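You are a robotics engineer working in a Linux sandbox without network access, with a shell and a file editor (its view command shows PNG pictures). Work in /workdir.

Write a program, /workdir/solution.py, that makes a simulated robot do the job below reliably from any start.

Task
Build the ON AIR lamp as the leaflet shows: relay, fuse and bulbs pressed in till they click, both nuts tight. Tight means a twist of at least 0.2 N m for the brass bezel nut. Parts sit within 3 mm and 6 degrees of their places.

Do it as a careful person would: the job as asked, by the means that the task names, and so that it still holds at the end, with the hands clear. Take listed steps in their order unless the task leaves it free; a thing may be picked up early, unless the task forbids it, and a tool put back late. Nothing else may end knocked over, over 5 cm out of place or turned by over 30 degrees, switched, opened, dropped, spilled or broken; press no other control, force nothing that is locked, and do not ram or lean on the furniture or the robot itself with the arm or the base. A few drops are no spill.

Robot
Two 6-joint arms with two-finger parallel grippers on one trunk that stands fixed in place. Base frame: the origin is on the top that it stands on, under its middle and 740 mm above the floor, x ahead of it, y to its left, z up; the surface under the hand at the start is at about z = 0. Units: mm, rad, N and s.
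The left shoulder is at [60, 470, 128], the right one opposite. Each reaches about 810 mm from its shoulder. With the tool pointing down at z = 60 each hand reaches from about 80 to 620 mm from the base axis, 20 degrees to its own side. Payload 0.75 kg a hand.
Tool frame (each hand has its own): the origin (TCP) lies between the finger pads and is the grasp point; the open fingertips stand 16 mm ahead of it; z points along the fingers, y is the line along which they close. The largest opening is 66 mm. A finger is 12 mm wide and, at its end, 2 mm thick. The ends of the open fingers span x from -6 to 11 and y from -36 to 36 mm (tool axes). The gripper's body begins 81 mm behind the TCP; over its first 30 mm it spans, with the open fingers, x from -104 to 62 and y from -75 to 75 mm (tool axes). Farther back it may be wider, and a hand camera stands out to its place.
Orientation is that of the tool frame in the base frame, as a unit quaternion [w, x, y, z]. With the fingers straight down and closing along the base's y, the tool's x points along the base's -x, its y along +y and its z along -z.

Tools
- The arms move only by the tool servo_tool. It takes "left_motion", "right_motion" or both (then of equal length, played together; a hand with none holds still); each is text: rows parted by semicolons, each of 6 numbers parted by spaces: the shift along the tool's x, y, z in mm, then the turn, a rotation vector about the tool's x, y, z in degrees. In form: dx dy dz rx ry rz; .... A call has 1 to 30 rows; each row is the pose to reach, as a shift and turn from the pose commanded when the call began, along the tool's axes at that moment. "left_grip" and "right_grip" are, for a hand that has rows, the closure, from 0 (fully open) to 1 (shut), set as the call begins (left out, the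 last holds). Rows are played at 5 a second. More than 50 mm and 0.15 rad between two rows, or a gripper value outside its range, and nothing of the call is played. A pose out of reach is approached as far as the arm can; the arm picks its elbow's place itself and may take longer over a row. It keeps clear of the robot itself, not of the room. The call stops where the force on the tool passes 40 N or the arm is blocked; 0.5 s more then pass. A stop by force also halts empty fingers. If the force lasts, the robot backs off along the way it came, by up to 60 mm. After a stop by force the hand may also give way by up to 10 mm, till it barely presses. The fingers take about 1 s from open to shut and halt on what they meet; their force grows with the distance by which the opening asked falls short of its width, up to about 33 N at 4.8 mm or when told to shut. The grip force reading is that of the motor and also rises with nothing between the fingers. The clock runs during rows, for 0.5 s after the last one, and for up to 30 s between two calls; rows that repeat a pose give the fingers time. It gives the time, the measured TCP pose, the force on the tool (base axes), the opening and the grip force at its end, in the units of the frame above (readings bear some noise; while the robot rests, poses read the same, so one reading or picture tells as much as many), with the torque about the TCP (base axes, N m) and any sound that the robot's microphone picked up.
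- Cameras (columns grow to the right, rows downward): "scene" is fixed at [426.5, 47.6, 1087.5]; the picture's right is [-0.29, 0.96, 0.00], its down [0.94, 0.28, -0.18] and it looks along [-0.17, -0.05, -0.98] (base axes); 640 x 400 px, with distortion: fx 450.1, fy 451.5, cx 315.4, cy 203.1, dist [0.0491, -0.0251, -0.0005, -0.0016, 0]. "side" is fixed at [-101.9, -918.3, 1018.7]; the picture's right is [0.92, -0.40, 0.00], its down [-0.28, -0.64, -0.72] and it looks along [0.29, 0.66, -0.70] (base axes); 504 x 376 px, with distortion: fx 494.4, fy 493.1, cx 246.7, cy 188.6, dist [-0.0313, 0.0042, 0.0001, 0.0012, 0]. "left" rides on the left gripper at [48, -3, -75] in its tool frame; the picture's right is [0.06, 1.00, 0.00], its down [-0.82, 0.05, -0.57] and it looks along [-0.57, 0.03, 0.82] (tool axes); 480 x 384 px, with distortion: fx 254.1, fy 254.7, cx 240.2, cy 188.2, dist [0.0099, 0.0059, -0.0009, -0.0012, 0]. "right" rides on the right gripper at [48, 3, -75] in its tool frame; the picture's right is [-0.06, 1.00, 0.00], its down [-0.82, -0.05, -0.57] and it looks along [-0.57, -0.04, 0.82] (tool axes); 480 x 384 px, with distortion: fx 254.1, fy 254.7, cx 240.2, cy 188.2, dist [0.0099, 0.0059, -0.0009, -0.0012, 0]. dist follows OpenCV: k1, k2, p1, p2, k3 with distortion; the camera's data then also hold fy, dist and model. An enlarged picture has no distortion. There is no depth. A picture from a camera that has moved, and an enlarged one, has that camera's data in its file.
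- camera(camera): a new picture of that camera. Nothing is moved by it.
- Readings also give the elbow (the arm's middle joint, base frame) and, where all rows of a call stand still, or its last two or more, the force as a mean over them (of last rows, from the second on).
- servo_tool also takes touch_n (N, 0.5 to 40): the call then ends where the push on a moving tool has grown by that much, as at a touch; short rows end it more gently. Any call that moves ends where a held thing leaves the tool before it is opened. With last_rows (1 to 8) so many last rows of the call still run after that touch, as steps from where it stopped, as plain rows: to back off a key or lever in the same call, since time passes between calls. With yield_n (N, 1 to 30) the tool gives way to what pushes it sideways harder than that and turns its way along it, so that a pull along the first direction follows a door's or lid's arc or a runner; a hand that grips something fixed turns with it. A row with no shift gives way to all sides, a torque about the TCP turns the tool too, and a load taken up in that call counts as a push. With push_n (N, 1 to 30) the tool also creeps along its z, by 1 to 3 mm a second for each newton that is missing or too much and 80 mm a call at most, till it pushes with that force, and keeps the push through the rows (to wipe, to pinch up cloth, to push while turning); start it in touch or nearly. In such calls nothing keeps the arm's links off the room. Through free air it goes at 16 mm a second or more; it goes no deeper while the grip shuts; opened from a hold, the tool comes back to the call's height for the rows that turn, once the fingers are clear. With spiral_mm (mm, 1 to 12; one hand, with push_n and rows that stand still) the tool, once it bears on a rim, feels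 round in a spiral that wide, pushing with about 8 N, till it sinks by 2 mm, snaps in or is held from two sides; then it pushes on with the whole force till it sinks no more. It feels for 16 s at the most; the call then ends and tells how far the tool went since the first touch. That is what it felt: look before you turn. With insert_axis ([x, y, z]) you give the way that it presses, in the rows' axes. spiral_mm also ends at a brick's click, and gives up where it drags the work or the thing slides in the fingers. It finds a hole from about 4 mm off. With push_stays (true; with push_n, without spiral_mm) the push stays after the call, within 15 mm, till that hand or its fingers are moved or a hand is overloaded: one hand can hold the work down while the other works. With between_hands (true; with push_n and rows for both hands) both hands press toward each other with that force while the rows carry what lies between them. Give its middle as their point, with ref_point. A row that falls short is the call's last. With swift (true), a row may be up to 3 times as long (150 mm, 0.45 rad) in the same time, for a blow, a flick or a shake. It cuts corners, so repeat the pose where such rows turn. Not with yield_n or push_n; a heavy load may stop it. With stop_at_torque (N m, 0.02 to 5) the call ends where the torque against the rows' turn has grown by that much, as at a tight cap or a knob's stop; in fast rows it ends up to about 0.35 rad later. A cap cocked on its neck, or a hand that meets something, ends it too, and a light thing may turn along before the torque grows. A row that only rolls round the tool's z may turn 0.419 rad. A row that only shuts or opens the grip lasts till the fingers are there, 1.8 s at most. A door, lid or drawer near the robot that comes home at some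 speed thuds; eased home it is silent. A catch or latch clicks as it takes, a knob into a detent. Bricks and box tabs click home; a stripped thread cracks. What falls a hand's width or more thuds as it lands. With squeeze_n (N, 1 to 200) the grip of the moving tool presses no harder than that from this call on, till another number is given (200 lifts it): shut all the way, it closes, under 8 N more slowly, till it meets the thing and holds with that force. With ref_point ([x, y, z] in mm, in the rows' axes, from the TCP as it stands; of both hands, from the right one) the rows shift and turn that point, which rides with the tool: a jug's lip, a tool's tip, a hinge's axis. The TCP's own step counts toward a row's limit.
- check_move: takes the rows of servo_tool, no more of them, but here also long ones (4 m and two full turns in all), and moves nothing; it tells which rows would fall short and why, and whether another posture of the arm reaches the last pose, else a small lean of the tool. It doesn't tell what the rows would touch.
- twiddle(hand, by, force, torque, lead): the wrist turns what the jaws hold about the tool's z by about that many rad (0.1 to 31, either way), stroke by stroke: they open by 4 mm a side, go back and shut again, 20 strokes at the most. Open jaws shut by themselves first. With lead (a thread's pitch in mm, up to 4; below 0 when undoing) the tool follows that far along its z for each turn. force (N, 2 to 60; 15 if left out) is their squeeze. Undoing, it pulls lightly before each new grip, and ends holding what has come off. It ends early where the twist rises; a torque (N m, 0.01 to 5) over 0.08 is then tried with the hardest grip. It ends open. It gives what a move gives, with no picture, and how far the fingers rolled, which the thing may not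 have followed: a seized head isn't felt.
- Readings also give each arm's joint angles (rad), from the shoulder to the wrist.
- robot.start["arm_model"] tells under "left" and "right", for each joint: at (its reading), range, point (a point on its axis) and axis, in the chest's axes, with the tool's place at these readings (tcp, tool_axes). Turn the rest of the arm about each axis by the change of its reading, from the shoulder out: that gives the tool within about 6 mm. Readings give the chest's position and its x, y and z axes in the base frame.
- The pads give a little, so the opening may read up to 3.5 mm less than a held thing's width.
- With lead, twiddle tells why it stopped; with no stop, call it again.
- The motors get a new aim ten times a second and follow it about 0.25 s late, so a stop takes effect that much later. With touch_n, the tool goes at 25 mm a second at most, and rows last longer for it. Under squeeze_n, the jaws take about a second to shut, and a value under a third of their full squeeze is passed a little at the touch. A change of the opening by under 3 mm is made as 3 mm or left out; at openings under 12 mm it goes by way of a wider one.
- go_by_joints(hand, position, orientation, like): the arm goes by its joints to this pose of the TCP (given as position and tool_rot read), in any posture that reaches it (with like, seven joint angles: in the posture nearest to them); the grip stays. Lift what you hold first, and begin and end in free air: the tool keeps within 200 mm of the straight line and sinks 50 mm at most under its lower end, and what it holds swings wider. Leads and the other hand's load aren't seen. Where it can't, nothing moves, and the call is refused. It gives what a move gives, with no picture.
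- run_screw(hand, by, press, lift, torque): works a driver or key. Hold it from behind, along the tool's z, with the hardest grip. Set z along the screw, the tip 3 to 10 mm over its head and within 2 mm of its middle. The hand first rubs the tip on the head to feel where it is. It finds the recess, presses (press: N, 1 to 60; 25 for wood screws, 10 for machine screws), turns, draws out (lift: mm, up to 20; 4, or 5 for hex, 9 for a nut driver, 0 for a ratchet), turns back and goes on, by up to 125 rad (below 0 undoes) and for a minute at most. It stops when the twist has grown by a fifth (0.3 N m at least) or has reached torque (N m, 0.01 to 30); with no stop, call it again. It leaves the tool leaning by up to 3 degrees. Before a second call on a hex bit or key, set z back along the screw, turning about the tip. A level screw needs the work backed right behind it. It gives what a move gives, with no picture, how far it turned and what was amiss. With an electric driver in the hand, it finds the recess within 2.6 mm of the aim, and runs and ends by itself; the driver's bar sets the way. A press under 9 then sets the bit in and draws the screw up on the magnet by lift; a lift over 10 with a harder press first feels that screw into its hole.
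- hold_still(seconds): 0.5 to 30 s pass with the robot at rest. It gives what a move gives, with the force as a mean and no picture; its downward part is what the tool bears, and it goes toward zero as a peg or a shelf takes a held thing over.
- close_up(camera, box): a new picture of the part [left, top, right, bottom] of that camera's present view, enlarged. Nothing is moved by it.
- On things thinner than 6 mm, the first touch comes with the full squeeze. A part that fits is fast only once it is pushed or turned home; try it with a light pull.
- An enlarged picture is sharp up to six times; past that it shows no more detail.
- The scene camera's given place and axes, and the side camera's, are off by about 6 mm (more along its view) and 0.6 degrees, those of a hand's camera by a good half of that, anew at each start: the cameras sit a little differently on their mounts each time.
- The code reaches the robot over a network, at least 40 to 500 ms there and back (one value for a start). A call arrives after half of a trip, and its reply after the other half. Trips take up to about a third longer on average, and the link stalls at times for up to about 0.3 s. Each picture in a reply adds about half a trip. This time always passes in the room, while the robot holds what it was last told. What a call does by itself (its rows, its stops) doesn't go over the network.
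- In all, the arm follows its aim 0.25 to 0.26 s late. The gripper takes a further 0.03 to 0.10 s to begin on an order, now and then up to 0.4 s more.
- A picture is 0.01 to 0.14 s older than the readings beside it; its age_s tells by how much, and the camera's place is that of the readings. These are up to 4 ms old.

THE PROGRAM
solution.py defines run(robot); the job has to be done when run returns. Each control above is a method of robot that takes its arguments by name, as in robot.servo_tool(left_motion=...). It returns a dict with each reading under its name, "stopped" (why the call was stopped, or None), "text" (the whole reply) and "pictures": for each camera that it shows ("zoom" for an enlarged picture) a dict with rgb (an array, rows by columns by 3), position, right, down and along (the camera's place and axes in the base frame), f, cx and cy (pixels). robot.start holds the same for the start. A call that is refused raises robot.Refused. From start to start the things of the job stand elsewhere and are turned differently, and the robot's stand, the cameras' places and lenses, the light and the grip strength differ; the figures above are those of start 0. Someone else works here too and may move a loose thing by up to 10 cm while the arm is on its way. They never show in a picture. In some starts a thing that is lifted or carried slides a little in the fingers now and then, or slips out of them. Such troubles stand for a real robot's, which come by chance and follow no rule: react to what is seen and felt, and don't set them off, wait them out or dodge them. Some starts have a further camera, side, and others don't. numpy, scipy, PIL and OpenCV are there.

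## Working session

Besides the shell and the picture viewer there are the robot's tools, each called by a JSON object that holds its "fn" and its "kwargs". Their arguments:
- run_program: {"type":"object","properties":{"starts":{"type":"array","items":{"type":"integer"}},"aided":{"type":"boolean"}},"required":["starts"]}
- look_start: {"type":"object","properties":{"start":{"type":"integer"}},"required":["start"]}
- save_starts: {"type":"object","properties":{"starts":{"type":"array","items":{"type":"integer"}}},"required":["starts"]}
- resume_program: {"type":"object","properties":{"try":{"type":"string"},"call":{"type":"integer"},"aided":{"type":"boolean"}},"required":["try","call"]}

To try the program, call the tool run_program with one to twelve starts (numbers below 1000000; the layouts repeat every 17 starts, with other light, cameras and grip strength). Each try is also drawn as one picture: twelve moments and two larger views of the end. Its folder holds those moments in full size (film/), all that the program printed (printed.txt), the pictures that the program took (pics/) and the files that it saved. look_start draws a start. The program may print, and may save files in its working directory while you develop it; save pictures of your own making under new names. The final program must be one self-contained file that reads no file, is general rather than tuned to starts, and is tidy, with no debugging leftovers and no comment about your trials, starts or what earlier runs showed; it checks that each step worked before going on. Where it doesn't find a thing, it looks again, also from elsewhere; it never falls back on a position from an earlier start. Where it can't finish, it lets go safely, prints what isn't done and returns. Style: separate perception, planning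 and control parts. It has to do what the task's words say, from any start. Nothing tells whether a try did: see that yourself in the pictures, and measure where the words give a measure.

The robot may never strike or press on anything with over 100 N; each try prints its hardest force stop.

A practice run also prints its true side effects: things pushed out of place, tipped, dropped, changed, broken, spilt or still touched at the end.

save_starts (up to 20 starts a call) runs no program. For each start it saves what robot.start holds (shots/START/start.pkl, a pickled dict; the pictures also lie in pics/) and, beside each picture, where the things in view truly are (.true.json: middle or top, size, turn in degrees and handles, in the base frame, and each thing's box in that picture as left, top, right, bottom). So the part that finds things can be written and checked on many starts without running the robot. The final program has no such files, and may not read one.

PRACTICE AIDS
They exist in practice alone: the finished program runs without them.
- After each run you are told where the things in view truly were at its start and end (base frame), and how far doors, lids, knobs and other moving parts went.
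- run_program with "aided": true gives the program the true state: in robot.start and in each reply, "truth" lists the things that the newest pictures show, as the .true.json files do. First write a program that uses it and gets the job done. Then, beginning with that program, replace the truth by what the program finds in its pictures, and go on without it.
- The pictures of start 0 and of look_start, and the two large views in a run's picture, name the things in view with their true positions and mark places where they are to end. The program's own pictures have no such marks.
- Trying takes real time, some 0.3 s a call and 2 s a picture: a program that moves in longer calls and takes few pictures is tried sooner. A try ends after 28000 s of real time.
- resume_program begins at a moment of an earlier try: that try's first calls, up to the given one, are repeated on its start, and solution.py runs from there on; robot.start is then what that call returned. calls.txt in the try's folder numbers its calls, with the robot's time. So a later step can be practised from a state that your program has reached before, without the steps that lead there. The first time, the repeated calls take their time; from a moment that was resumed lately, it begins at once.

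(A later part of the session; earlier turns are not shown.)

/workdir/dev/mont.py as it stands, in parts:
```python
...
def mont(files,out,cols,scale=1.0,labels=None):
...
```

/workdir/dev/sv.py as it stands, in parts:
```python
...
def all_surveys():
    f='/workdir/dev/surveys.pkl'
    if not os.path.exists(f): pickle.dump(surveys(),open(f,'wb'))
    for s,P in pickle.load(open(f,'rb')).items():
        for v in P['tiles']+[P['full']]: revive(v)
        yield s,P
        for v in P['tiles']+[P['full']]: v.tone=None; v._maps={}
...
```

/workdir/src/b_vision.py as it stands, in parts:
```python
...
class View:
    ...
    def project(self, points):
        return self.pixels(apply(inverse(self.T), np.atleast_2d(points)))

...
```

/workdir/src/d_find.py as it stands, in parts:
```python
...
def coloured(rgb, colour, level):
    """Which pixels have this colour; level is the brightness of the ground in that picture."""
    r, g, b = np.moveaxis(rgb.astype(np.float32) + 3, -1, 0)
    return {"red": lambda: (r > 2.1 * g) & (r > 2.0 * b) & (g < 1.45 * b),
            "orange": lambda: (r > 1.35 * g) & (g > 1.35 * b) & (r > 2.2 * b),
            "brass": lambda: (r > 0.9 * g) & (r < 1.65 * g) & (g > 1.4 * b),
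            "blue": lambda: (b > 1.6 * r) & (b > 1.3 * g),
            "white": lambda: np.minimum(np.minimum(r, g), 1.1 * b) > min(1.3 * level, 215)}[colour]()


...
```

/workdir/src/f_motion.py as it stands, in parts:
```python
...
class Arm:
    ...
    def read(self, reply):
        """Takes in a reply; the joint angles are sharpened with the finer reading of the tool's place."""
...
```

```bash
cd /workdir; cat src/e_arm.py src/f_motion.py
```

```text
# ======================================================================================
# Control, part 1: kinematics and calibration of one arm.
# ======================================================================================

JOINTS = [0, 1, 3, 4, 5, 6]


def about_y(a):
    c, s = np.cos(a), np.sin(a)
    return np.array([[c, 0, s], [0, 1, 0], [-s, 0, c]])


def about_z(a):
    c, s = np.cos(a), np.sin(a)
    return np.array([[c, -s, 0], [s, c, 0], [0, 0, 1]])


class Chain:
    """The nominal arm in the robot's base frame; joint angles are in radians."""

    def __init__(self, model, chest):
        points, at = np.array(model["point"])[JOINTS], np.array(model["at"])[JOINTS]
        self.shoulder = points[1] + chest
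        self.sense = np.sign(model["axis"][0][2])
        self.limits = np.array(model["range"])[JOINTS]
        upper = points[2] - points[1]
        self.lengths = [np.linalg.norm(v) for v in (upper, points[4] - points[2], model["tcp"] - points[4])]
        self.crank = np.arctan2(upper @ about_z(self.sense * at[0])[:, 0], upper[2]) - at[1]

    def links(self, q):
        """The tool's pose, a point on each joint's axis, and the axes."""
        plane = about_z(self.sense * q[0])
        forearm = plane @ about_y(q[1] + q[2])
        rolled = forearm @ about_z(self.sense * q[3])
        tool = rolled @ about_y(q[4]) @ about_z(self.sense * q[5])
        elbow = self.shoulder + self.lengths[0] * (plane @ about_y(q[1] + self.crank))[:, 2]
        wrist = elbow + self.lengths[1] * forearm[:, 2]
        axes = [self.sense * UP, plane[:, 1], plane[:, 1], self.sense * forearm[:, 2], rolled[:, 1],
                self.sense * tool[:, 2]]
        points = [self.shoulder, self.shoulder, elbow, wrist, wrist, wrist]
        return pose(wrist + self.lengths[2] * tool[:, 2], tool), np.array(points), np.array(axes)

    def forward(self, q):
        return self.links(q)[0]

    def jacobian(self, q):
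        tool, points, axes = self.links(q)
        return np.vstack([np.cross(axes, tool[:3, 3] - points).T, axes.T])

    def solve(self, T):
        """Joint angles, with the elbow up and the wrist bent down, or None if T is too far."""
        reach = T[:3, 3] - self.lengths[2] * T[:3, 2] - self.shoulder
        a, b, c = self.lengths[0], self.lengths[1], np.linalg.norm(reach)
        if not abs(a - b) + 1 < c < a + b - 0.1:
            return None
        swing, slope = np.arctan2(reach[1], reach[0]), np.arccos(reach[2] / c)
        upper = slope - np.arccos((a * a + c * c - b * b) / (2 * a * c))
        fore = slope + np.arccos((b * b + c * c - a * a) / (2 * b * c))
        rest = (about_z(swing) @ about_y(fore)).T @ T[:3, :3]
        return np.array([self.sense * swing, upper - self.crank, fore - upper + self.crank,
                         self.sense * np.arctan2(rest[1, 2], rest[0, 2]), np.arccos(np.clip(rest[2, 2], -1, 1)),
                         self.sense * np.arctan2(rest[2, 1], -rest[2, 0])])

    def weight_torques(self, q):
        """Rough torque (N m) of the arm's own weight on each joint."""
        tool, points, axes = self.links(q)
        middles = ((points[1] + points[2]) / 2, (points[2] + points[3]) / 2, (points[3] + tool[:3, 3]) / 2)
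        torques = np.zeros(6)
        for middle, kilograms, last in zip(middles, (0.8, 1.0, 0.7), (2, 3, 5)):
            lever = middle - points[:last]
            torques[:last] += kilograms * 9.81e-3 * (lever[:, 0] * axes[:last, 1] - lever[:, 1] * axes[:last, 0])
        return torques


class Calibration:
    """Where the hand and its camera truly are in the world, given the joint readings.

    Unknowns: the place of the arm's foot (6), the joints' zero offsets (6), their give under the
    arm's weight (6) and the seat of the camera on the hand (6).
    """

    SPREAD = np.r_[15, 15, 8, 0.5, 0.5, 1.0, 1.0, 0.7, 1.0, 2.5, 2.0, 4.0,
                   0.01, 0.1, 0.2, 0.3, 0.3, 0.01, 4, 4, 4, 0.4, 0.4, 0.4]

    def __init__(self, chain, base, mount):
        self.chain, self.base, self.mount = chain, base, mount
        self.x, self.covariance = np.zeros(24), np.diag(self.SPREAD ** 2)
        self.sightings = []

    def foot(self, x):
        return self.base @ shift(300, 0, 0) @ from_vector(x[:6]) @ shift(-300, 0, 0)

    def slack(self, q, x):
        return np.radians(x[6:12] + x[12:18] * self.chain.weight_torques(q))

    def seat(self, x=None):
        """The camera's pose in the tool frame."""
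        return moved(self.mount, (self.x if x is None else x)[18:])

    def tool(self, q, x=None):
        x = self.x if x is None else x
        return self.foot(x) @ self.chain.forward(q + self.slack(q, x))

    def camera(self, q, x=None):
        return self.tool(q, x) @ self.seat(x)

    def joints(self, T):
        """The readings at which the tool truly has this world pose, or None."""
        q = self.chain.solve(inverse(self.foot(self.x)) @ T)
        return None if q is None else q - self.slack(q - np.radians(self.x[6:12]), self.x)

    def camera_slope(self, q, x):
        T = self.camera(q, x)
        return np.stack([difference(self.camera(q, x + d), T) for d in np.eye(24) * 0.01], 1) / 0.01

    def doubt(self, q):
        """Spread of the camera's place (mm) and of its turn (degrees) at these readings."""
        J = self.camera_slope(q, self.x)
        variance = np.diag(J @ self.covariance @ J.T)
        return np.sqrt(variance[:3].max()), np.sqrt(variance[3:].max())

    def add(self, q, T, covariance):
        """Takes in one camera pose that was measured in the world."""
        floor = np.diag(np.r_[np.full(3, 0.15), np.full(3, 0.04)] ** 2)
        self.sightings.append((q, T, np.linalg.inv(covariance + floor)))
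        self.update()

    def update(self):
        slopes = [self.camera_slope(q, self.x) for q, _, _ in self.sightings]
        for tolerance in (1e4, 100.0, 15.0, 15.0):
            matrix = np.diag(self.SPREAD ** -2.0)
            vector = -matrix @ self.x
            for J, (q, T, information) in zip(slopes, self.sightings):
                error = difference(T, self.camera(q))
                weighted = J.T @ information / (1 + error @ information @ error / tolerance)
                matrix, vector = matrix + weighted @ J, vector + weighted @ error
            self.covariance = np.linalg.inv(matrix)
            self.x = self.x + self.covariance @ vector


# ======================================================================================
# Control, part 2: moving the soft arms. Each joint trails its command by a sag and by a
# friction band, so the commands lead the wanted angles by what the readings have shown.
# ======================================================================================

class Setback(Exception):
    """A step did not work; the caller looks again and tries anew."""


def quaternion(T):
    x, y, z, w = Rotation.from_matrix(T[:3, :3]).as_quat()
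    return [float(w), float(x), float(y), float(z)]


def between(start, goal, share):
    return moved(start, share * difference(goal, start))


JOINT_GRAIN, JOINT_SCATTER = np.radians(0.03), np.radians(0.12)


class Trail:
    """How far each joint's command must lead it: an offset, a share of its load, and its friction."""

    def __init__(self, chain):
        self.chain = chain
        self.terms = np.radians([[0, 0, 0.13], [0, -0.13, 0.66], [0, -0.16, 0.38],
                                 [0, -0.5, 0.1], [0, -0.3, 0.2], [0, 0, 0.17]])
        spread = np.radians([[0.03, 0, 0.05], [0.2, 0.04, 0.15], [0.15, 0.06, 0.1],
                             [0.05, 0.5, 0.05], [0.05, 0.3, 0.07], [0.05, 0, 0.07]])
        self.covariance = np.array([np.diag(row ** 2) for row in spread])

    def features(self, q, way):
        return np.stack([np.ones(6), self.chain.weight_torques(q), way * np.ones(6)], 1)

    def lead(self, q, way=0.0):
        return (self.terms * self.features(q, way)).sum(1)

    def learn(self, q, way, lead):
        for j, f in enumerate(self.features(q, way)):
            if way[j]:
                self.covariance[j, 0, 0] += np.radians(0.02) ** 2
                gain = self.covariance[j] @ f / (f @ self.covariance[j] @ f + JOINT_SCATTER ** 2)
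                self.terms[j] += gain * np.clip(lead[j] - self.terms[j] @ f, -0.008, 0.008)
                self.covariance[j] -= np.outer(gain, f @ self.covariance[j])


class Arm:
    """The state of one arm: what it reads and what it was told."""

    def __init__(self, name, start):
        self.name, self.side = name, 1 if name == "left" else -1
        self.chain = Chain(start["arm_model"][name], np.array(start["chest position"]))
        self.trail = Trail(self.chain)
        self.read(start)
        self.aim, self.aim_known = self.q + self.trail.lead(self.q), False
        mount = inverse(self.chain.forward(self.q)) @ View(start["pictures"][name]).given
        self.calibration = Calibration(self.chain, np.eye(4), mount)

    def read(self, reply):
        """Takes in a reply; the joint angles are sharpened with the finer reading of the tool's place."""
        self.all_joints = np.array(reply[self.name + "_joint angles"], float)
        q = self.all_joints[JOINTS]
        w, x, y, z = reply[self.name + "_tool_rot"]
        read = pose(reply[self.name + "_position"], Rotation.from_quat([x, y, z, w]).as_matrix())
        weights = np.r_[np.full(3, 1 / 0.12), np.full(3, 1 / np.radians(0.06))]
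        error = difference(read, self.chain.forward(q))
        J = self.chain.jacobian(q) * weights[:, None]
        self.q = q + np.linalg.solve(J.T @ J + np.eye(6) / 0.0005 ** 2,
                                     J.T @ (weights * np.r_[error[:3], np.radians(error[3:])]))
        self.width = float(reply[self.name + "_grip_width"])
        self.force = np.array(reply[self.name + "_wrist_force"], float)
        self.torque = np.array(reply[self.name + "_ft_torque"], float)

    @property
    def tool(self):
        return self.calibration.tool(self.q)

    def joints(self, T):
        q = self.calibration.joints(T)
        if q is None:
            raise Setback("a pose is out of reach")
        return q

    def commands(self, path):
        """The commands that draw the joints along a path of angles, and the way each turns last."""
        aims, before, way = [], self.q, np.zeros(6)
        for q in path:
            moving = np.abs(q - before) > JOINT_GRAIN
            way, before = np.where(moving, np.sign(q - before), way), np.where(moving, q, before)
            aims.append(before + self.trail.lead(before, way))
        return aims, way

    def correction(self, goal, weights, point):
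        """The joint step toward a pose that turns as few joints as it can, since each adds scatter."""
        tool = self.tool
        error = difference(goal @ shift(*point), tool @ shift(*point)) * weights
        J = np.stack([difference(self.calibration.tool(self.q + d) @ shift(*point), tool @ shift(*point))
                      for d in np.eye(6) * 1e-3], 1) * 1e3 * weights[:, None]
        best = (np.inf, None)
        for chosen in list(itertools.product((False, True), repeat=6))[1:]:
            part, step = J[:, chosen], np.zeros(6)
            step[list(chosen)] = np.linalg.solve(part.T @ part + 100 * np.eye(sum(chosen)), part.T @ error)
            cost = ((error - J @ step) ** 2).sum() + 0.25 * ((part * JOINT_SCATTER) ** 2).sum()
            best = min(best, (cost, step), key=lambda pair: pair[0])
        return best[1], np.linalg.norm(error)

    def rows(self, aims):
        to_command = inverse(self.chain.forward(self.aim))
        return ";".join(" ".join(f"{v:.3f}" for v in to_vector(to_command @ self.chain.forward(aim)))
                        for aim in aims)


class Rig:
    """Both arms and the cameras."""

    def __init__(self, robot):
        self.robot = robot
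        self.arms = [Arm(name, robot.start) for name in ("left", "right")]

    def call(self, tool, **arguments):
        try:
            self.reply = getattr(self.robot, tool)(**arguments)
        except self.robot.Refused as refusal:
            raise Setback(f"{tool} was refused: {refusal}")
        for arm in self.arms:
            arm.read(self.reply)
        dev_call(self, tool, arguments)  # DEV
        return self.reply

    def play(self, aims, grip=None, **options):
        """Sends the commands {arm: joint angles for each row}; tells whether they ran to their end."""
        count = max(len(rows) for rows in aims.values())
        aims = {arm: list(rows) + [rows[-1]] * (count - len(rows)) for arm, rows in aims.items()}
        for first in range(0, count, 30):
            arguments = dict(options)
            for arm, rows in aims.items():
                arguments[arm.name + "_motion"] = arm.rows(rows[first:first + 30])
                if grip is not None:
                    arguments[arm.name + "_grip"] = float(np.clip(1 - grip / WIDEST, 0, 1))
            stopped = self.call("servo_tool", **arguments)["stopped"]
            for arm, rows in aims.items():
                arm.aim = rows[first:first + 30][-1]
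                if stopped:
                    arm.aim, arm.aim_known = arm.q, False
            if stopped:
                return False
        return True

    def follow(self, paths, free=True, **options):
        """Draws the arms along {arm: path of joint angles}; in free air the trail is learnt from it."""
        plans = {arm: arm.commands(path) + (arm.q,) for arm, path in paths.items()}
        if not self.play({arm: plan[0] + plan[0][-1:] for arm, plan in plans.items()}, **options):
            raise Setback(f"the arm was stopped: {self.reply['stopped']}")
        for arm, (_, way, before) in plans.items():
            if free and arm.aim_known:
                arm.trail.learn(arm.q, way * (way * (arm.q - before) > 3 * JOINT_GRAIN), arm.aim - arm.q)
                TRAILS.append((arm.name, arm.q, way, arm.q - before, arm.aim - arm.q))  # DEV

    def glide(self, goals, stride=20.0, **options):
        """Moves the tools along straight lines to {arm: pose}."""
        steps = {arm: difference(goal, arm.tool) for arm, goal in goals.items()}
        count = max(int(np.ceil(max(np.linalg.norm(v[:3]) / stride, np.linalg.norm(v[3:]) / 4, 1)))
                    for v in steps.values())
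        self.follow({arm: [arm.joints(moved(arm.tool, v * k / count)) for k in range(1, count + 1)]
                     for arm, v in steps.items()}, **options)

    def settle(self, goals, tolerance=0.5, point=(0, 0, 0), weights=(1, 1, 0.6, 0.4, 0.4, 0.4), tries=12):
        """Corrects the tools until a point that rides with each is where {arm: pose} has it."""
        extra = {arm: np.zeros(6) for arm in goals}
        for attempt in range(tries + 1):
            found = {arm: arm.correction(goal, np.array(weights), point) for arm, goal in goals.items()}
            left = max(error for _, error in found.values())
            steps = {arm: step for arm, (step, error) in found.items() if error > tolerance * (1 + 0.05 * attempt)}
            if not steps or attempt == tries:
                SETTLES.append((attempt, left))  # DEV
                return left
            before = {arm: arm.q for arm in steps}
            aims = {arm: arm.q + step + arm.trail.lead(arm.q, np.sign(step))
                    + extra[arm] * (extra[arm] * step > 0) for arm, step in steps.items()}
            if not self.play({arm: [aim] for arm, aim in aims.items()}):
                raise Setback(f"the arm was stopped: {self.reply['stopped']}")
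            for arm, step in steps.items():
                stuck = (step != 0) & (np.abs(arm.q - before[arm]) < 0.4 * np.abs(step))
                extra[arm] = stuck * np.clip(extra[arm] * (extra[arm] * step > 0)
                                             + np.sign(step) * 0.7 * JOINT_SCATTER, -0.008, 0.008)

    def swing(self, arm, q):
        """Turns the joints evenly to these angles."""
        shares = np.linspace(0, 1, 25)
        tools = [arm.chain.forward(arm.q + s * (q - arm.q)) for s in shares]
        steps = np.array([difference(b, a) for a, b in zip(tools, tools[1:])])
        pace = max(np.linalg.norm(steps[:, :3], axis=1).max() / 32, np.linalg.norm(steps[:, 3:], axis=1).max() / 6)
        count = int(np.ceil(24 * pace * 1.2)) + 1
        ease = np.interp(np.arange(1, count + 1) / count, [0, 0.15, 0.85, 1], [0, 0.09, 0.91, 1])
        self.follow({arm: [arm.q + s * (q - arm.q) for s in ease]})

    def resume(self, arm):
        """In free air, gives the arm a command of which the program knows the exact pose."""
        if not arm.aim_known:
            T = arm.chain.forward(arm.aim)
            self.call("go_by_joints", hand=arm.name, position=[float(v) for v in T[:3, 3]],
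                      orientation=quaternion(T), like=[float(v) for v in arm.all_joints])
            arm.aim_known = True

    def picture(self, camera, box=None):
        if box is None:
            return self.robot.camera(camera=camera)["pictures"][camera]
        return self.robot.close_up(camera=camera, box=[int(v) for v in box])["pictures"]["zoom"]


WIDEST = 66.0
TRAILS, SETTLES = [], []  # DEV
def dev_call(rig, tool, arguments):  # DEV
    rig.count = getattr(rig, "count", 0) + 1  # DEV
    extra = [l for l in rig.reply["text"].split("\n") if not l.startswith(("left_", "right_", "chest", "time_s", "left joints", "right joints", "stops so far"))]  # DEV
    far = [(a.name, np.degrees(a.q).round(0), np.degrees(a.aim - a.q).round(1)) for a in rig.arms if tool == "hold_still" and np.abs(a.aim - a.q).max() > 0.05]  # DEV
    if extra or far: print("   [%.0f %s] %s %s" % (rig.reply["time_s"], tool, " | ".join(extra)[:400], far or ""))  # DEV
```

```bash
cd /workdir; cat dev/core.py dev/exp.py dev/pl.py dev/sv.py dev/det1.py; cat solution.py
```

```text
import sys,glob,pickle,os,time; sys.path.insert(0,'/workdir/dev')
for _f in sorted(glob.glob('/workdir/src/*.py')): exec(compile(open(_f).read(),_f,'exec'))
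np.set_printoptions(precision=2,suppress=True,linewidth=170)
def draw(entries,scale=1,gamma=False):
    out={}
    for e in entries:
        v=e[0]; rgb=(np.sqrt(v.rgb/255.)*255).astype(np.uint8) if gamma else v.rgb
        im=out.setdefault(id(v),cv2.resize(rgb,None,fx=scale,fy=scale,interpolation=cv2.INTER_CUBIC))
        t=Trace(*e,spacing=6/scale)
        for u,w in (t.pixels+0.5)*scale-0.5:
            cv2.circle(im,(int(round(u*16)),int(round(w*16))),10,(255,0,255),-1,cv2.LINE_AA,4)
    return [np.ascontiguousarray(i[:,:,::-1]) for i in out.values()]
from mont import mont
from core import *
DOWN=turn(y=180)
def boot(robot,verbose=True):
    rig=Rig(robot)
    for a in rig.arms: rig.resume(a)
    for a in rig.arms: rig.swing(a,a.joints(shift(260,560*a.side,220)@DOWN))
    full=View(rig.picture('scene'))
    things=[Thing('board',BOARD,np.eye(4)),Thing('grid',GRID,shift(110,0,10)),Thing('bezel',BEZEL,shift(203,0,18))]
    W=find_board(full,things); full.T=inverse(W)@full.given
    pts=np.array([[x,y,15] for x in range(-140,311,30) for y in range(-510,511,30)])
    tiles=[View(rig.picture('scene',b)) for b in tile_boxes(full,pts,3)]
    cam,f=fit_camera(tiles,full.T,things,(),[10,10,10,1,1,1],(12,8,5,4,3,2),pivot=(90,0,20))
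    for v in tiles+[full]: v.T=cam
    base=cam@inverse(full.given); base=shift(*base[:2,3])@turn(z=heading(base[:3,0]))
    print('board',to_vector(W),f.x,f.support,len(tiles),to_vector(base))
    for a in rig.arms: a.calibration.base=base
    return rig,things,full,tiles
def aim_camera(arm,target,dist,rot):
    """tool pose with rotation rot whose camera looks at target from dist"""
    C=rot@pose(rotation=arm.calibration.seat()[:3,:3]); C[:3,3]=np.array(target)-dist*C[:3,2]
    return C@inverse(arm.calibration.seat())
def hand_view(rig,arm,box=None):
    return View(rig.picture(arm.name,box),arm.calibration.camera(arm.q))
def sight(rig,arm,things):
    v=hand_view(rig,arm); d=arm.calibration.doubt(arm.q)
    T,f=locate_hand_camera(v,d,things,lambda c:())
    e=difference(T@inverse(arm.calibration.seat()),arm.tool)
    if f.support>0.45: arm.calibration.add(arm.q,T,f.covariance*4)
    return v,T,f,e,d
def calibrate(rig,arm,things):
    s=arm.side; out=[]
    for tgt,dist,yaw,lean in (((40,110),230,0,0),((150,260),230,-70,0),((20,100),190,80,0),((0,40),190,20,-35),((160,280),210,30,-20),((100,60),210,-100,10),((10,110),180,-30,25),((0,120),170,160,0)):
        rot=turn(z=yaw*s)@turn(y=lean)@DOWN
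        G=aim_camera(arm,(tgt[0],tgt[1]*s,20),dist,rot); G[2,3]=max(G[2,3],125)
        q=arm.calibration.joints(G)
        if q is None: print('unreachable',tgt); continue
        rig.swing(arm,q); rig.call('hold_still',seconds=0.5)
        v,T,f,e,d=sight(rig,arm,things); out.append('%.1f/%.2f(%.2f)'%(np.linalg.norm(e[:3]),np.linalg.norm(e[3:]),f.support))
    print(arm.name,' '.join(out)); print('  ',arm.calibration.x)
from core import *
import core, __main__
def load(r):
    P=pickle.load(open(f'/workdir/runs/{r}/parts.pkl','rb'))
    for v in P['tiles']+[P['full']]+[u for d in P['data'] for w in d[4] for u in w[:2]]:
        revive(v)
    return P

def revive(v):
    v.tone=cv2.GaussianBlur(np.sqrt(v.rgb.astype(np.float32)+4),(0,0),0.7); v._maps={}
    if not hasattr(v,'screens'): v.screens=[]; v.level=float(np.median(v.rgb[...,1]))
from pl import *
def surveys():
    out={}
    for r in sorted(glob.glob('/workdir/runs/01[45]_*')):
        P=load(os.path.basename(r)); out[int(r.split('start')[1])]=P
    things=[Thing('board',BOARD,np.eye(4)),Thing('grid',GRID,shift(110,0,10)),Thing('bezel',BEZEL,shift(203,0,18))]
    for r in ('005_start1','005_start4','005_start7','005_start13','006_start2','006_start6'):
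        S=pickle.load(open(f'/workdir/runs/{r}/survey.pkl','rb')); full=View(S['scene']); tiles=[View(p) for p in S['tiles']]
        W=find_board(full,things); cam,f=fit_camera(tiles,inverse(W)@full.given,things,(),[10,10,10,1,1,1],(12,8,5,4,3,2),pivot=(90,0,20))
        for v in tiles+[full]: v.T=cam
        t=S['truth']; out[int(r.split('start')[1])]=dict(full=full,tiles=tiles,truth=t['things'] if isinstance(t,dict) else t,y0=S['y0'])
    for P in out.values():
        P.pop('data',0); P.pop('trails',0); P.pop('cal',0)
        for v in P['tiles']+[P['full']]: v.tone=None
    return dict(sorted(out.items(),key=lambda e:e[0]%17))
def all_surveys():
    f='/workdir/dev/surveys.pkl'
    if not os.path.exists(f): pickle.dump(surveys(),open(f,'wb'))
    for s,P in pickle.load(open(f,'rb')).items():
        for v in P['tiles']+[P['full']]: revive(v)
        yield s,P
        for v in P['tiles']+[P['full']]: v.tone=None; v._maps={}
if __name__=='__main__':
    ims=[];lab=[]
    for s,P in all_surveys():
        ims.append(Plan(P['tiles'],(-150,-520),(320,520)).rgb[::-1,::-1,::-1]); lab.append(s)
    mont(ims[:9],'view/a.png',3,0.62,lab[:9]); mont(ims[9:],'view/b.png',3,0.62,lab[9:])
from sv import *
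def detect(P):
    full,tiles=P['full'],P['tiles']; board=Thing(BOARD,np.eye(4))
    grid,sg=find_frame(Thing(GRID,shift(110,0,10)),full,tiles,[board]); bez,sb=find_frame(Thing(BEZEL,shift(203,0,18)),full,tiles,[board,grid])
    plan=Plan(tiles,(-150,-520),(320,520))
    for v in tiles: v.level=plan.level
    return [board,grid,bez],find_parts(plan,[board,grid,bez],{k:k.count for k in (LENS,RELAY,FUSE,NUT,BULB)}),(sg,sb)
if __name__=='__main__':
  sel=[int(a) for a in sys.argv[1:]]; core.DEBUG=bool(sel); out={}
  for s,P in all_surveys():
    if sel and s not in sel: continue
    t=time.time(); known,parts,sup=detect(P); line=[]
    for th in parts:
        c=apply(th.T,[0,0,th.shape.corners[-1][:,2].max()/2])
        tr=min([x for x in P['truth'] if th.kind.name in x['name']],key=lambda x:np.linalg.norm(np.array(x['centre'])-[260,P['y0'],0]-c))
        e=np.linalg.norm(np.array(tr['centre'])-[260,P['y0'],0]-c); tilt=angle_between(th.T[:3,2],UP)
        line.append(f"{th.letter or th.kind.name[0]}{th.score*100:.0f}"+(f"[e{e:.0f}]" if e>3.5 else '')+(f"[t{tilt:.0f}/{tr['tilt']}]" if min(abs(tilt-tr['tilt']),abs(180-tilt-tr['tilt']) if 70<tilt<110 else 999)>12 else ''))
    print(s,len(parts),'%.2f %.2f'%sup,' '.join(line),'%.0fs'%(time.time()-t))
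    out[s]=(P['y0'],[(t.kind.name,t.T,t.letter) for t in known+parts])
  if not sel: pickle.dump(out,open('dev/layouts.pkl','wb'))
import sys; sys.path.insert(0,'/workdir/dev')
from exp import *
def run(robot):
    rig,things,full,tiles=boot(robot)
    truth=robot.camera(camera='scene')['truth']; truth=truth['things'] if isinstance(truth,dict) else truth
    y0=[t for t in truth if 'bezel' in t['name'] and 'black' in t['name']][0]['centre'][1]
    for v in tiles+[full]: v.tone=None
    pickle.dump(dict(data=[],full=full,tiles=tiles,truth=truth,y0=y0),open('parts.pkl','wb'))
```

View /workdir/start0/pics/000_scene.png

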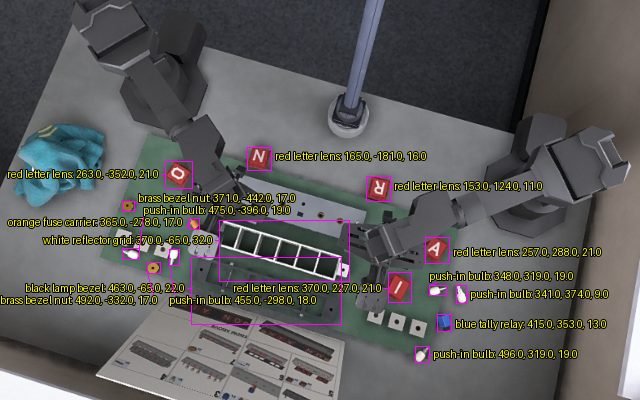

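View /workdir/start0/pics/000_side.png

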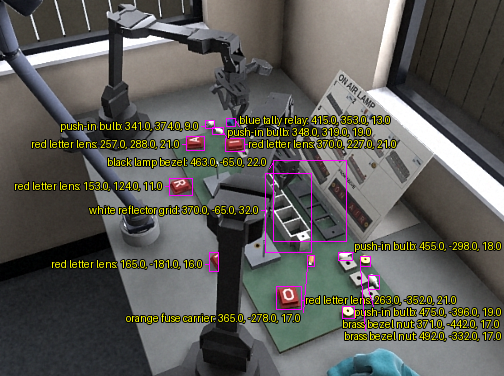

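```bash
cd /workdir; python dev/sv.py; cat dev/mont.py; ls view | head -50
```

```text
import sys,cv2,numpy as np
def mont(files,out,cols,scale=1.0,labels=None):
    ims=[cv2.imread(f) if isinstance(f,str) else f for f in files]
    ims=[cv2.resize(i,None,fx=scale,fy=scale,interpolation=cv2.INTER_AREA if scale<1 else cv2.INTER_CUBIC) for i in ims]
    h=max(i.shape[0] for i in ims); w=max(i.shape[1] for i in ims)
    rows=(len(ims)+cols-1)//cols
    M=np.zeros((rows*h,cols*w,3),np.uint8)
    for k,i in enumerate(ims):
        r,c=divmod(k,cols); M[r*h:r*h+i.shape[0],c*w:c*w+i.shape[1]]=i
        if labels: cv2.putText(M,str(labels[k]),(c*w+4,r*h+16),0,0.5,(0,255,255),1)
    cv2.imwrite(out,M)
if __name__=='__main__':
    out=sys.argv[1]; cols=int(sys.argv[2]); sc=float(sys.argv[3]); fs=sys.argv[4:]
    import os
    mont(fs,out,cols,sc,[os.path.basename(f)[:-4] for f in fs])
a.png
b.png
```

View /workdir/view/a.png

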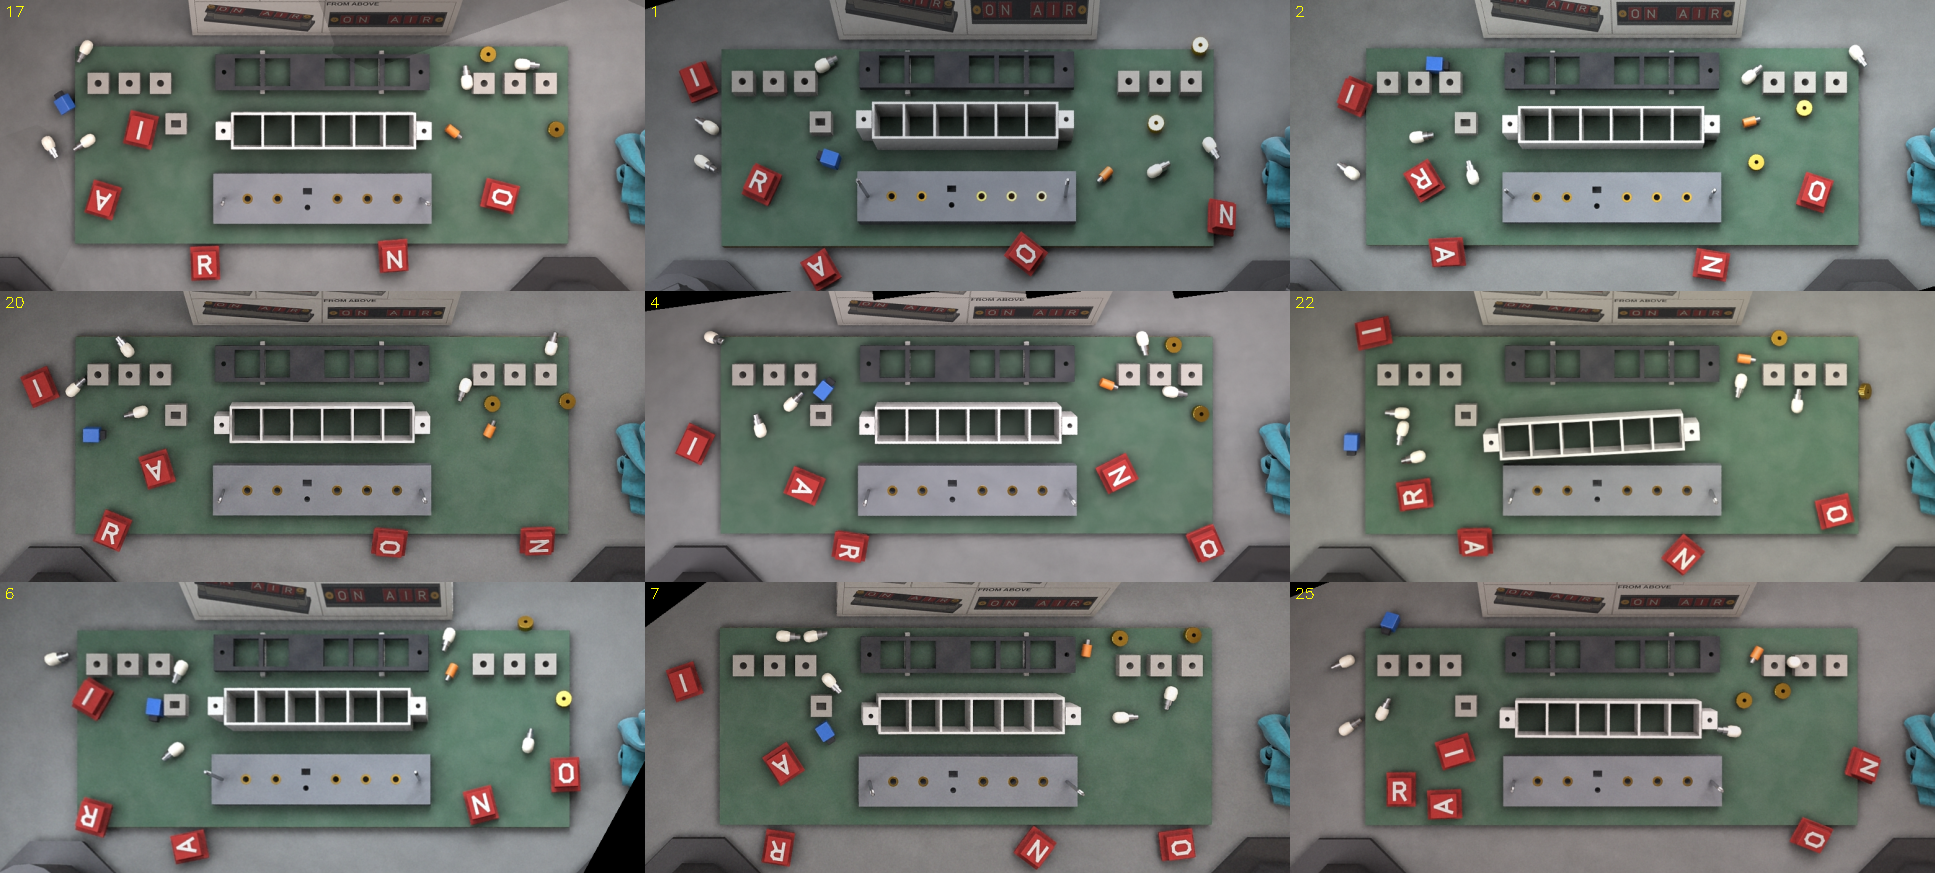

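View /workdir/view/b.png

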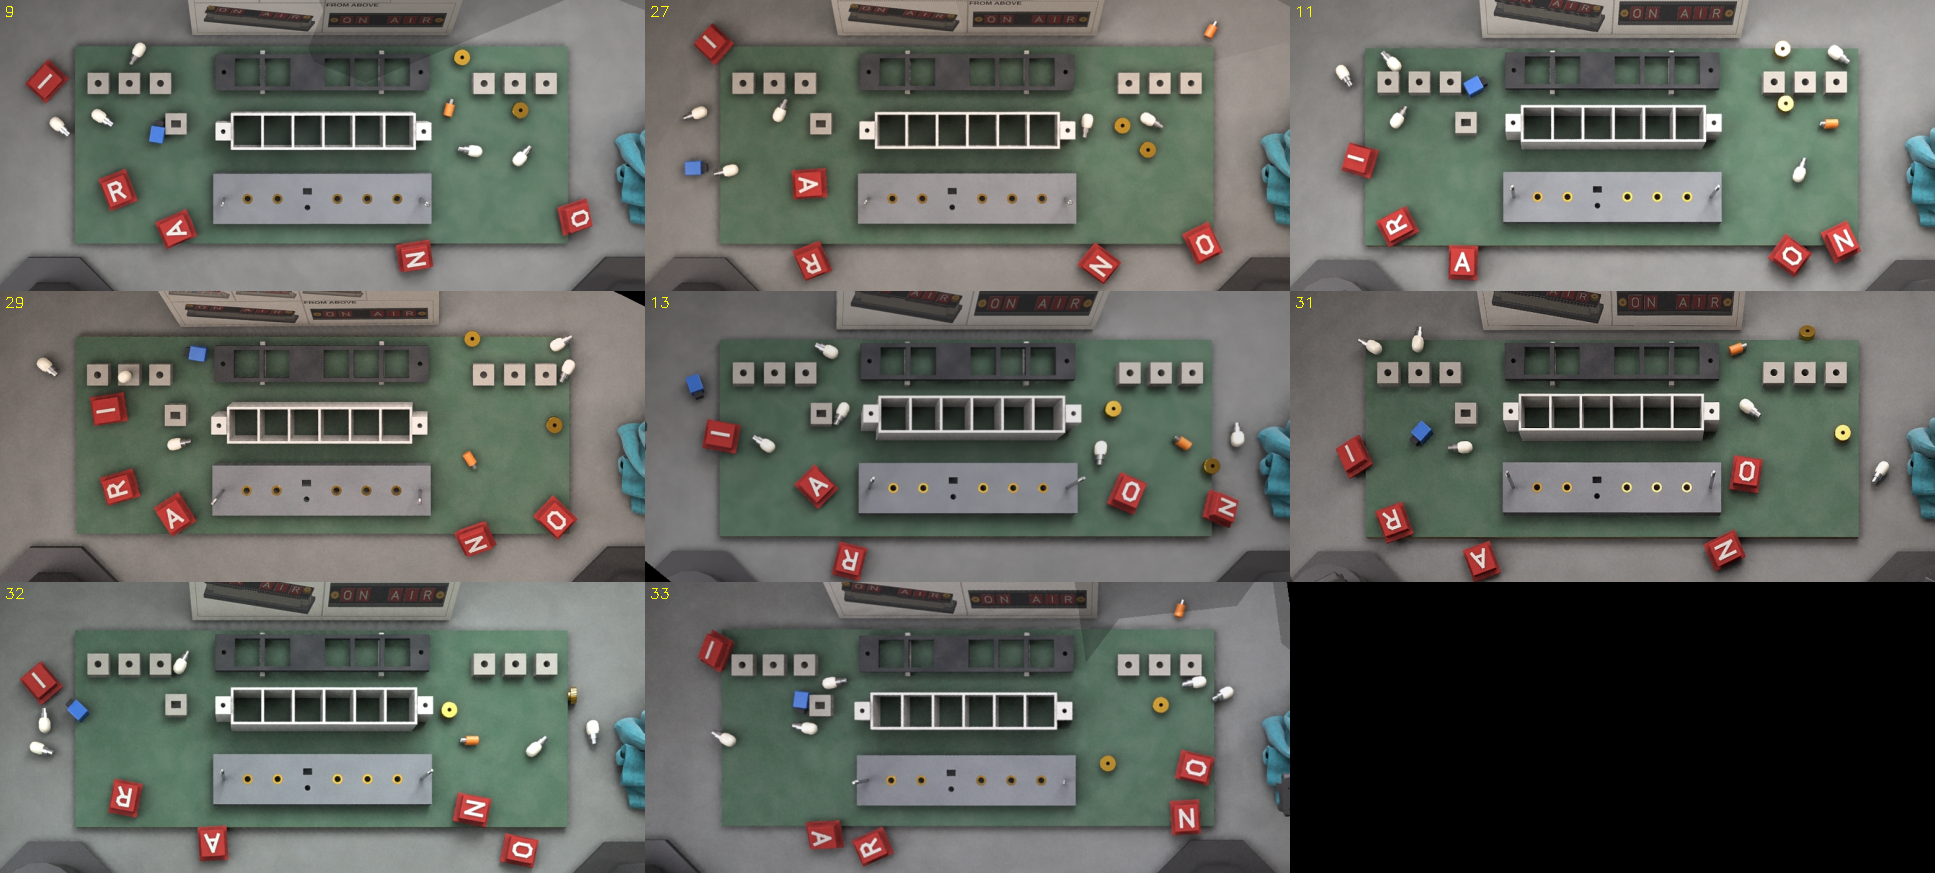

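```bash
cd /workdir; python - <<'E'
import re
s=open('src/d_find.py').read()
s=s.replace('''"orange": lambda: (r > 1.35 * g) & (g > 1.35 * b) & (r > 2.2 * b),''','''"orange": lambda: (r > 1.22 * g) & (g > 1.3 * b) & (g < 2.6 * b) & (r > 1.8 * b),''')
s=s.replace('''min(1.3 * level, 215)''','''min(1.5 * level, 215)''')
open('src/d_find.py','w').write(s)
E
time python dev/det1.py
```

```text
17 14 0.94 0.99 O98 R96 I94 A91 N88[e6] r79[e5] f81 n91 n85 b88 b86 b85 b80 b79 5s
1 12 1.00 0.98 O98[e4] I95 R91 A91 r94 n62[e10][t73/0] n58[e91][t28/0] b87 b86 b82 b80 b59[e30] 10s
2 13 0.99 0.98 R96 A95[e7] O92 N92 I82[e7] r86 n90 n89 b87 b82 b80 b78 b78 5s
20 12 1.00 0.97 I97 R95 A95 r90 f86 n92 n91 b91 b90 b86 b86[e11] b84 6s
4 13 1.00 0.95 A97 I94 N91 O90[e7] r94 f90 n93 n92 b83 b82 b78 b74 b64[e20] 7s
22 13 1.00 0.95 N96[e5] O94 I94[e8] R89 r91 f81 n89 n82[e4] b86 b85 b83 b81 b81 6s
6 14 0.99 0.99 I97 N96 R95 O94 A87 r93 f77 n88 n82 b85 b84 b82 b66[e65] b61[e16] 8s
7 14 0.99 1.00 A97 I95 N95 O95 R95 r84 f82 n93 n92 b90 b85 b85 b84 b80 5s
25 14 0.99 0.97 A91 I91 O89[e7] R88 N56[e9] r74[e9][t94/115] f81 n91 n88 b90 b78 b78 b69[e39][t94/0] b69 9s
9 13 1.00 0.99 N97[e6] I93 R92 A92 r88 f83 n89 n84 b86 b83 b80 b79 b78 7s
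27 14 0.93 0.99 N95[e5] A94 O91 R91[e6] I78[e8] r93 f83 n84 n84 b89 b86 b85 b79 b78 5s
11 12 1.00 1.00 N96 A94 R93 O90[e7] I77[e9][t5/17] r92 n59[e86][t33/0] b92 b85 b84 b81 b61[e106] 9s
29 13 1.00 0.99 A94 I92 R92 O90 r91 f88 n92 n91 b86 b83 b82 b80 b75[e4] 5s
13 14 0.99 0.98 R94 A92 O89 I84 N58[e8] r89 f82 n89 n86 b83 b81 b80 b78 b63[e18] 9s
31 14 1.00 0.99 A97 N97[e5] I94[e7] O93 R90 r94 f83 n92 n83 b89 b85 b84 b80 b74[e12][t2/90] 5s
32 13 1.00 0.99 I97 A97 O93 R90 N90 r93 n90 n75[e7] b90 b87 b86 b75 b65 7s
33 13 1.00 0.98 N94 R93 O93 A92[e6] r92 f80 n90 n89 b88 b86 b84 b82 b76 5s
real	1m55.768s
user	2m6.989s
sys	0m1.996s
```

```bash
cd /workdir; cat > dev/det2.py <<'E'
from det1 import *
# usage: start:name-substring:index ...
want=[a.split(':') for a in sys.argv[1:]]
ims=[];lab=[]
for s,P in all_surveys():
    for w in want:
        if int(w[0])!=s: continue
        x,y=float(w[1]),float(w[2])
        c=min([np.array(t['centre'])-[260,P['y0'],0] for t in P['truth']],key=lambda c:np.hypot(c[0]-x,c[1]-y))
        v=max(P['tiles'],key=lambda v:np.minimum(v.project(c)[0],v.size-v.project(c)[0]).min())
        u,r=v.project(c)[0].astype(int); im=cv2.copyMakeBorder(v.rgb[:,:,::-1],80,80,80,80,0)[r+20:r+140,u+20:u+140]
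        ims.append(im); lab.append(f'{s} {c.round()}')
mont(ims,'view/a.png',6,2.5,lab)
E
python dev/det2.py 1:-30:-420 1:40:-220 1:250:-380 1:125:-310 2:125:-200 20:-90:-110 20:-85:-350 4:-90:190 4:245:410 22:-90:220 6:200:430 6:175:230 25:185:-290 25:260:360 25:20:-400 11:245:-280 11:150:-280 11:220:360 29:-85:-245 13:-30:-410 13:120:200 32:60:-240 33:210:410 31:225:310 20:155:400 32:135:-410 22:155:-410 29:185:310 32:190:230 25:75:-190
```

```text
(no output)
```

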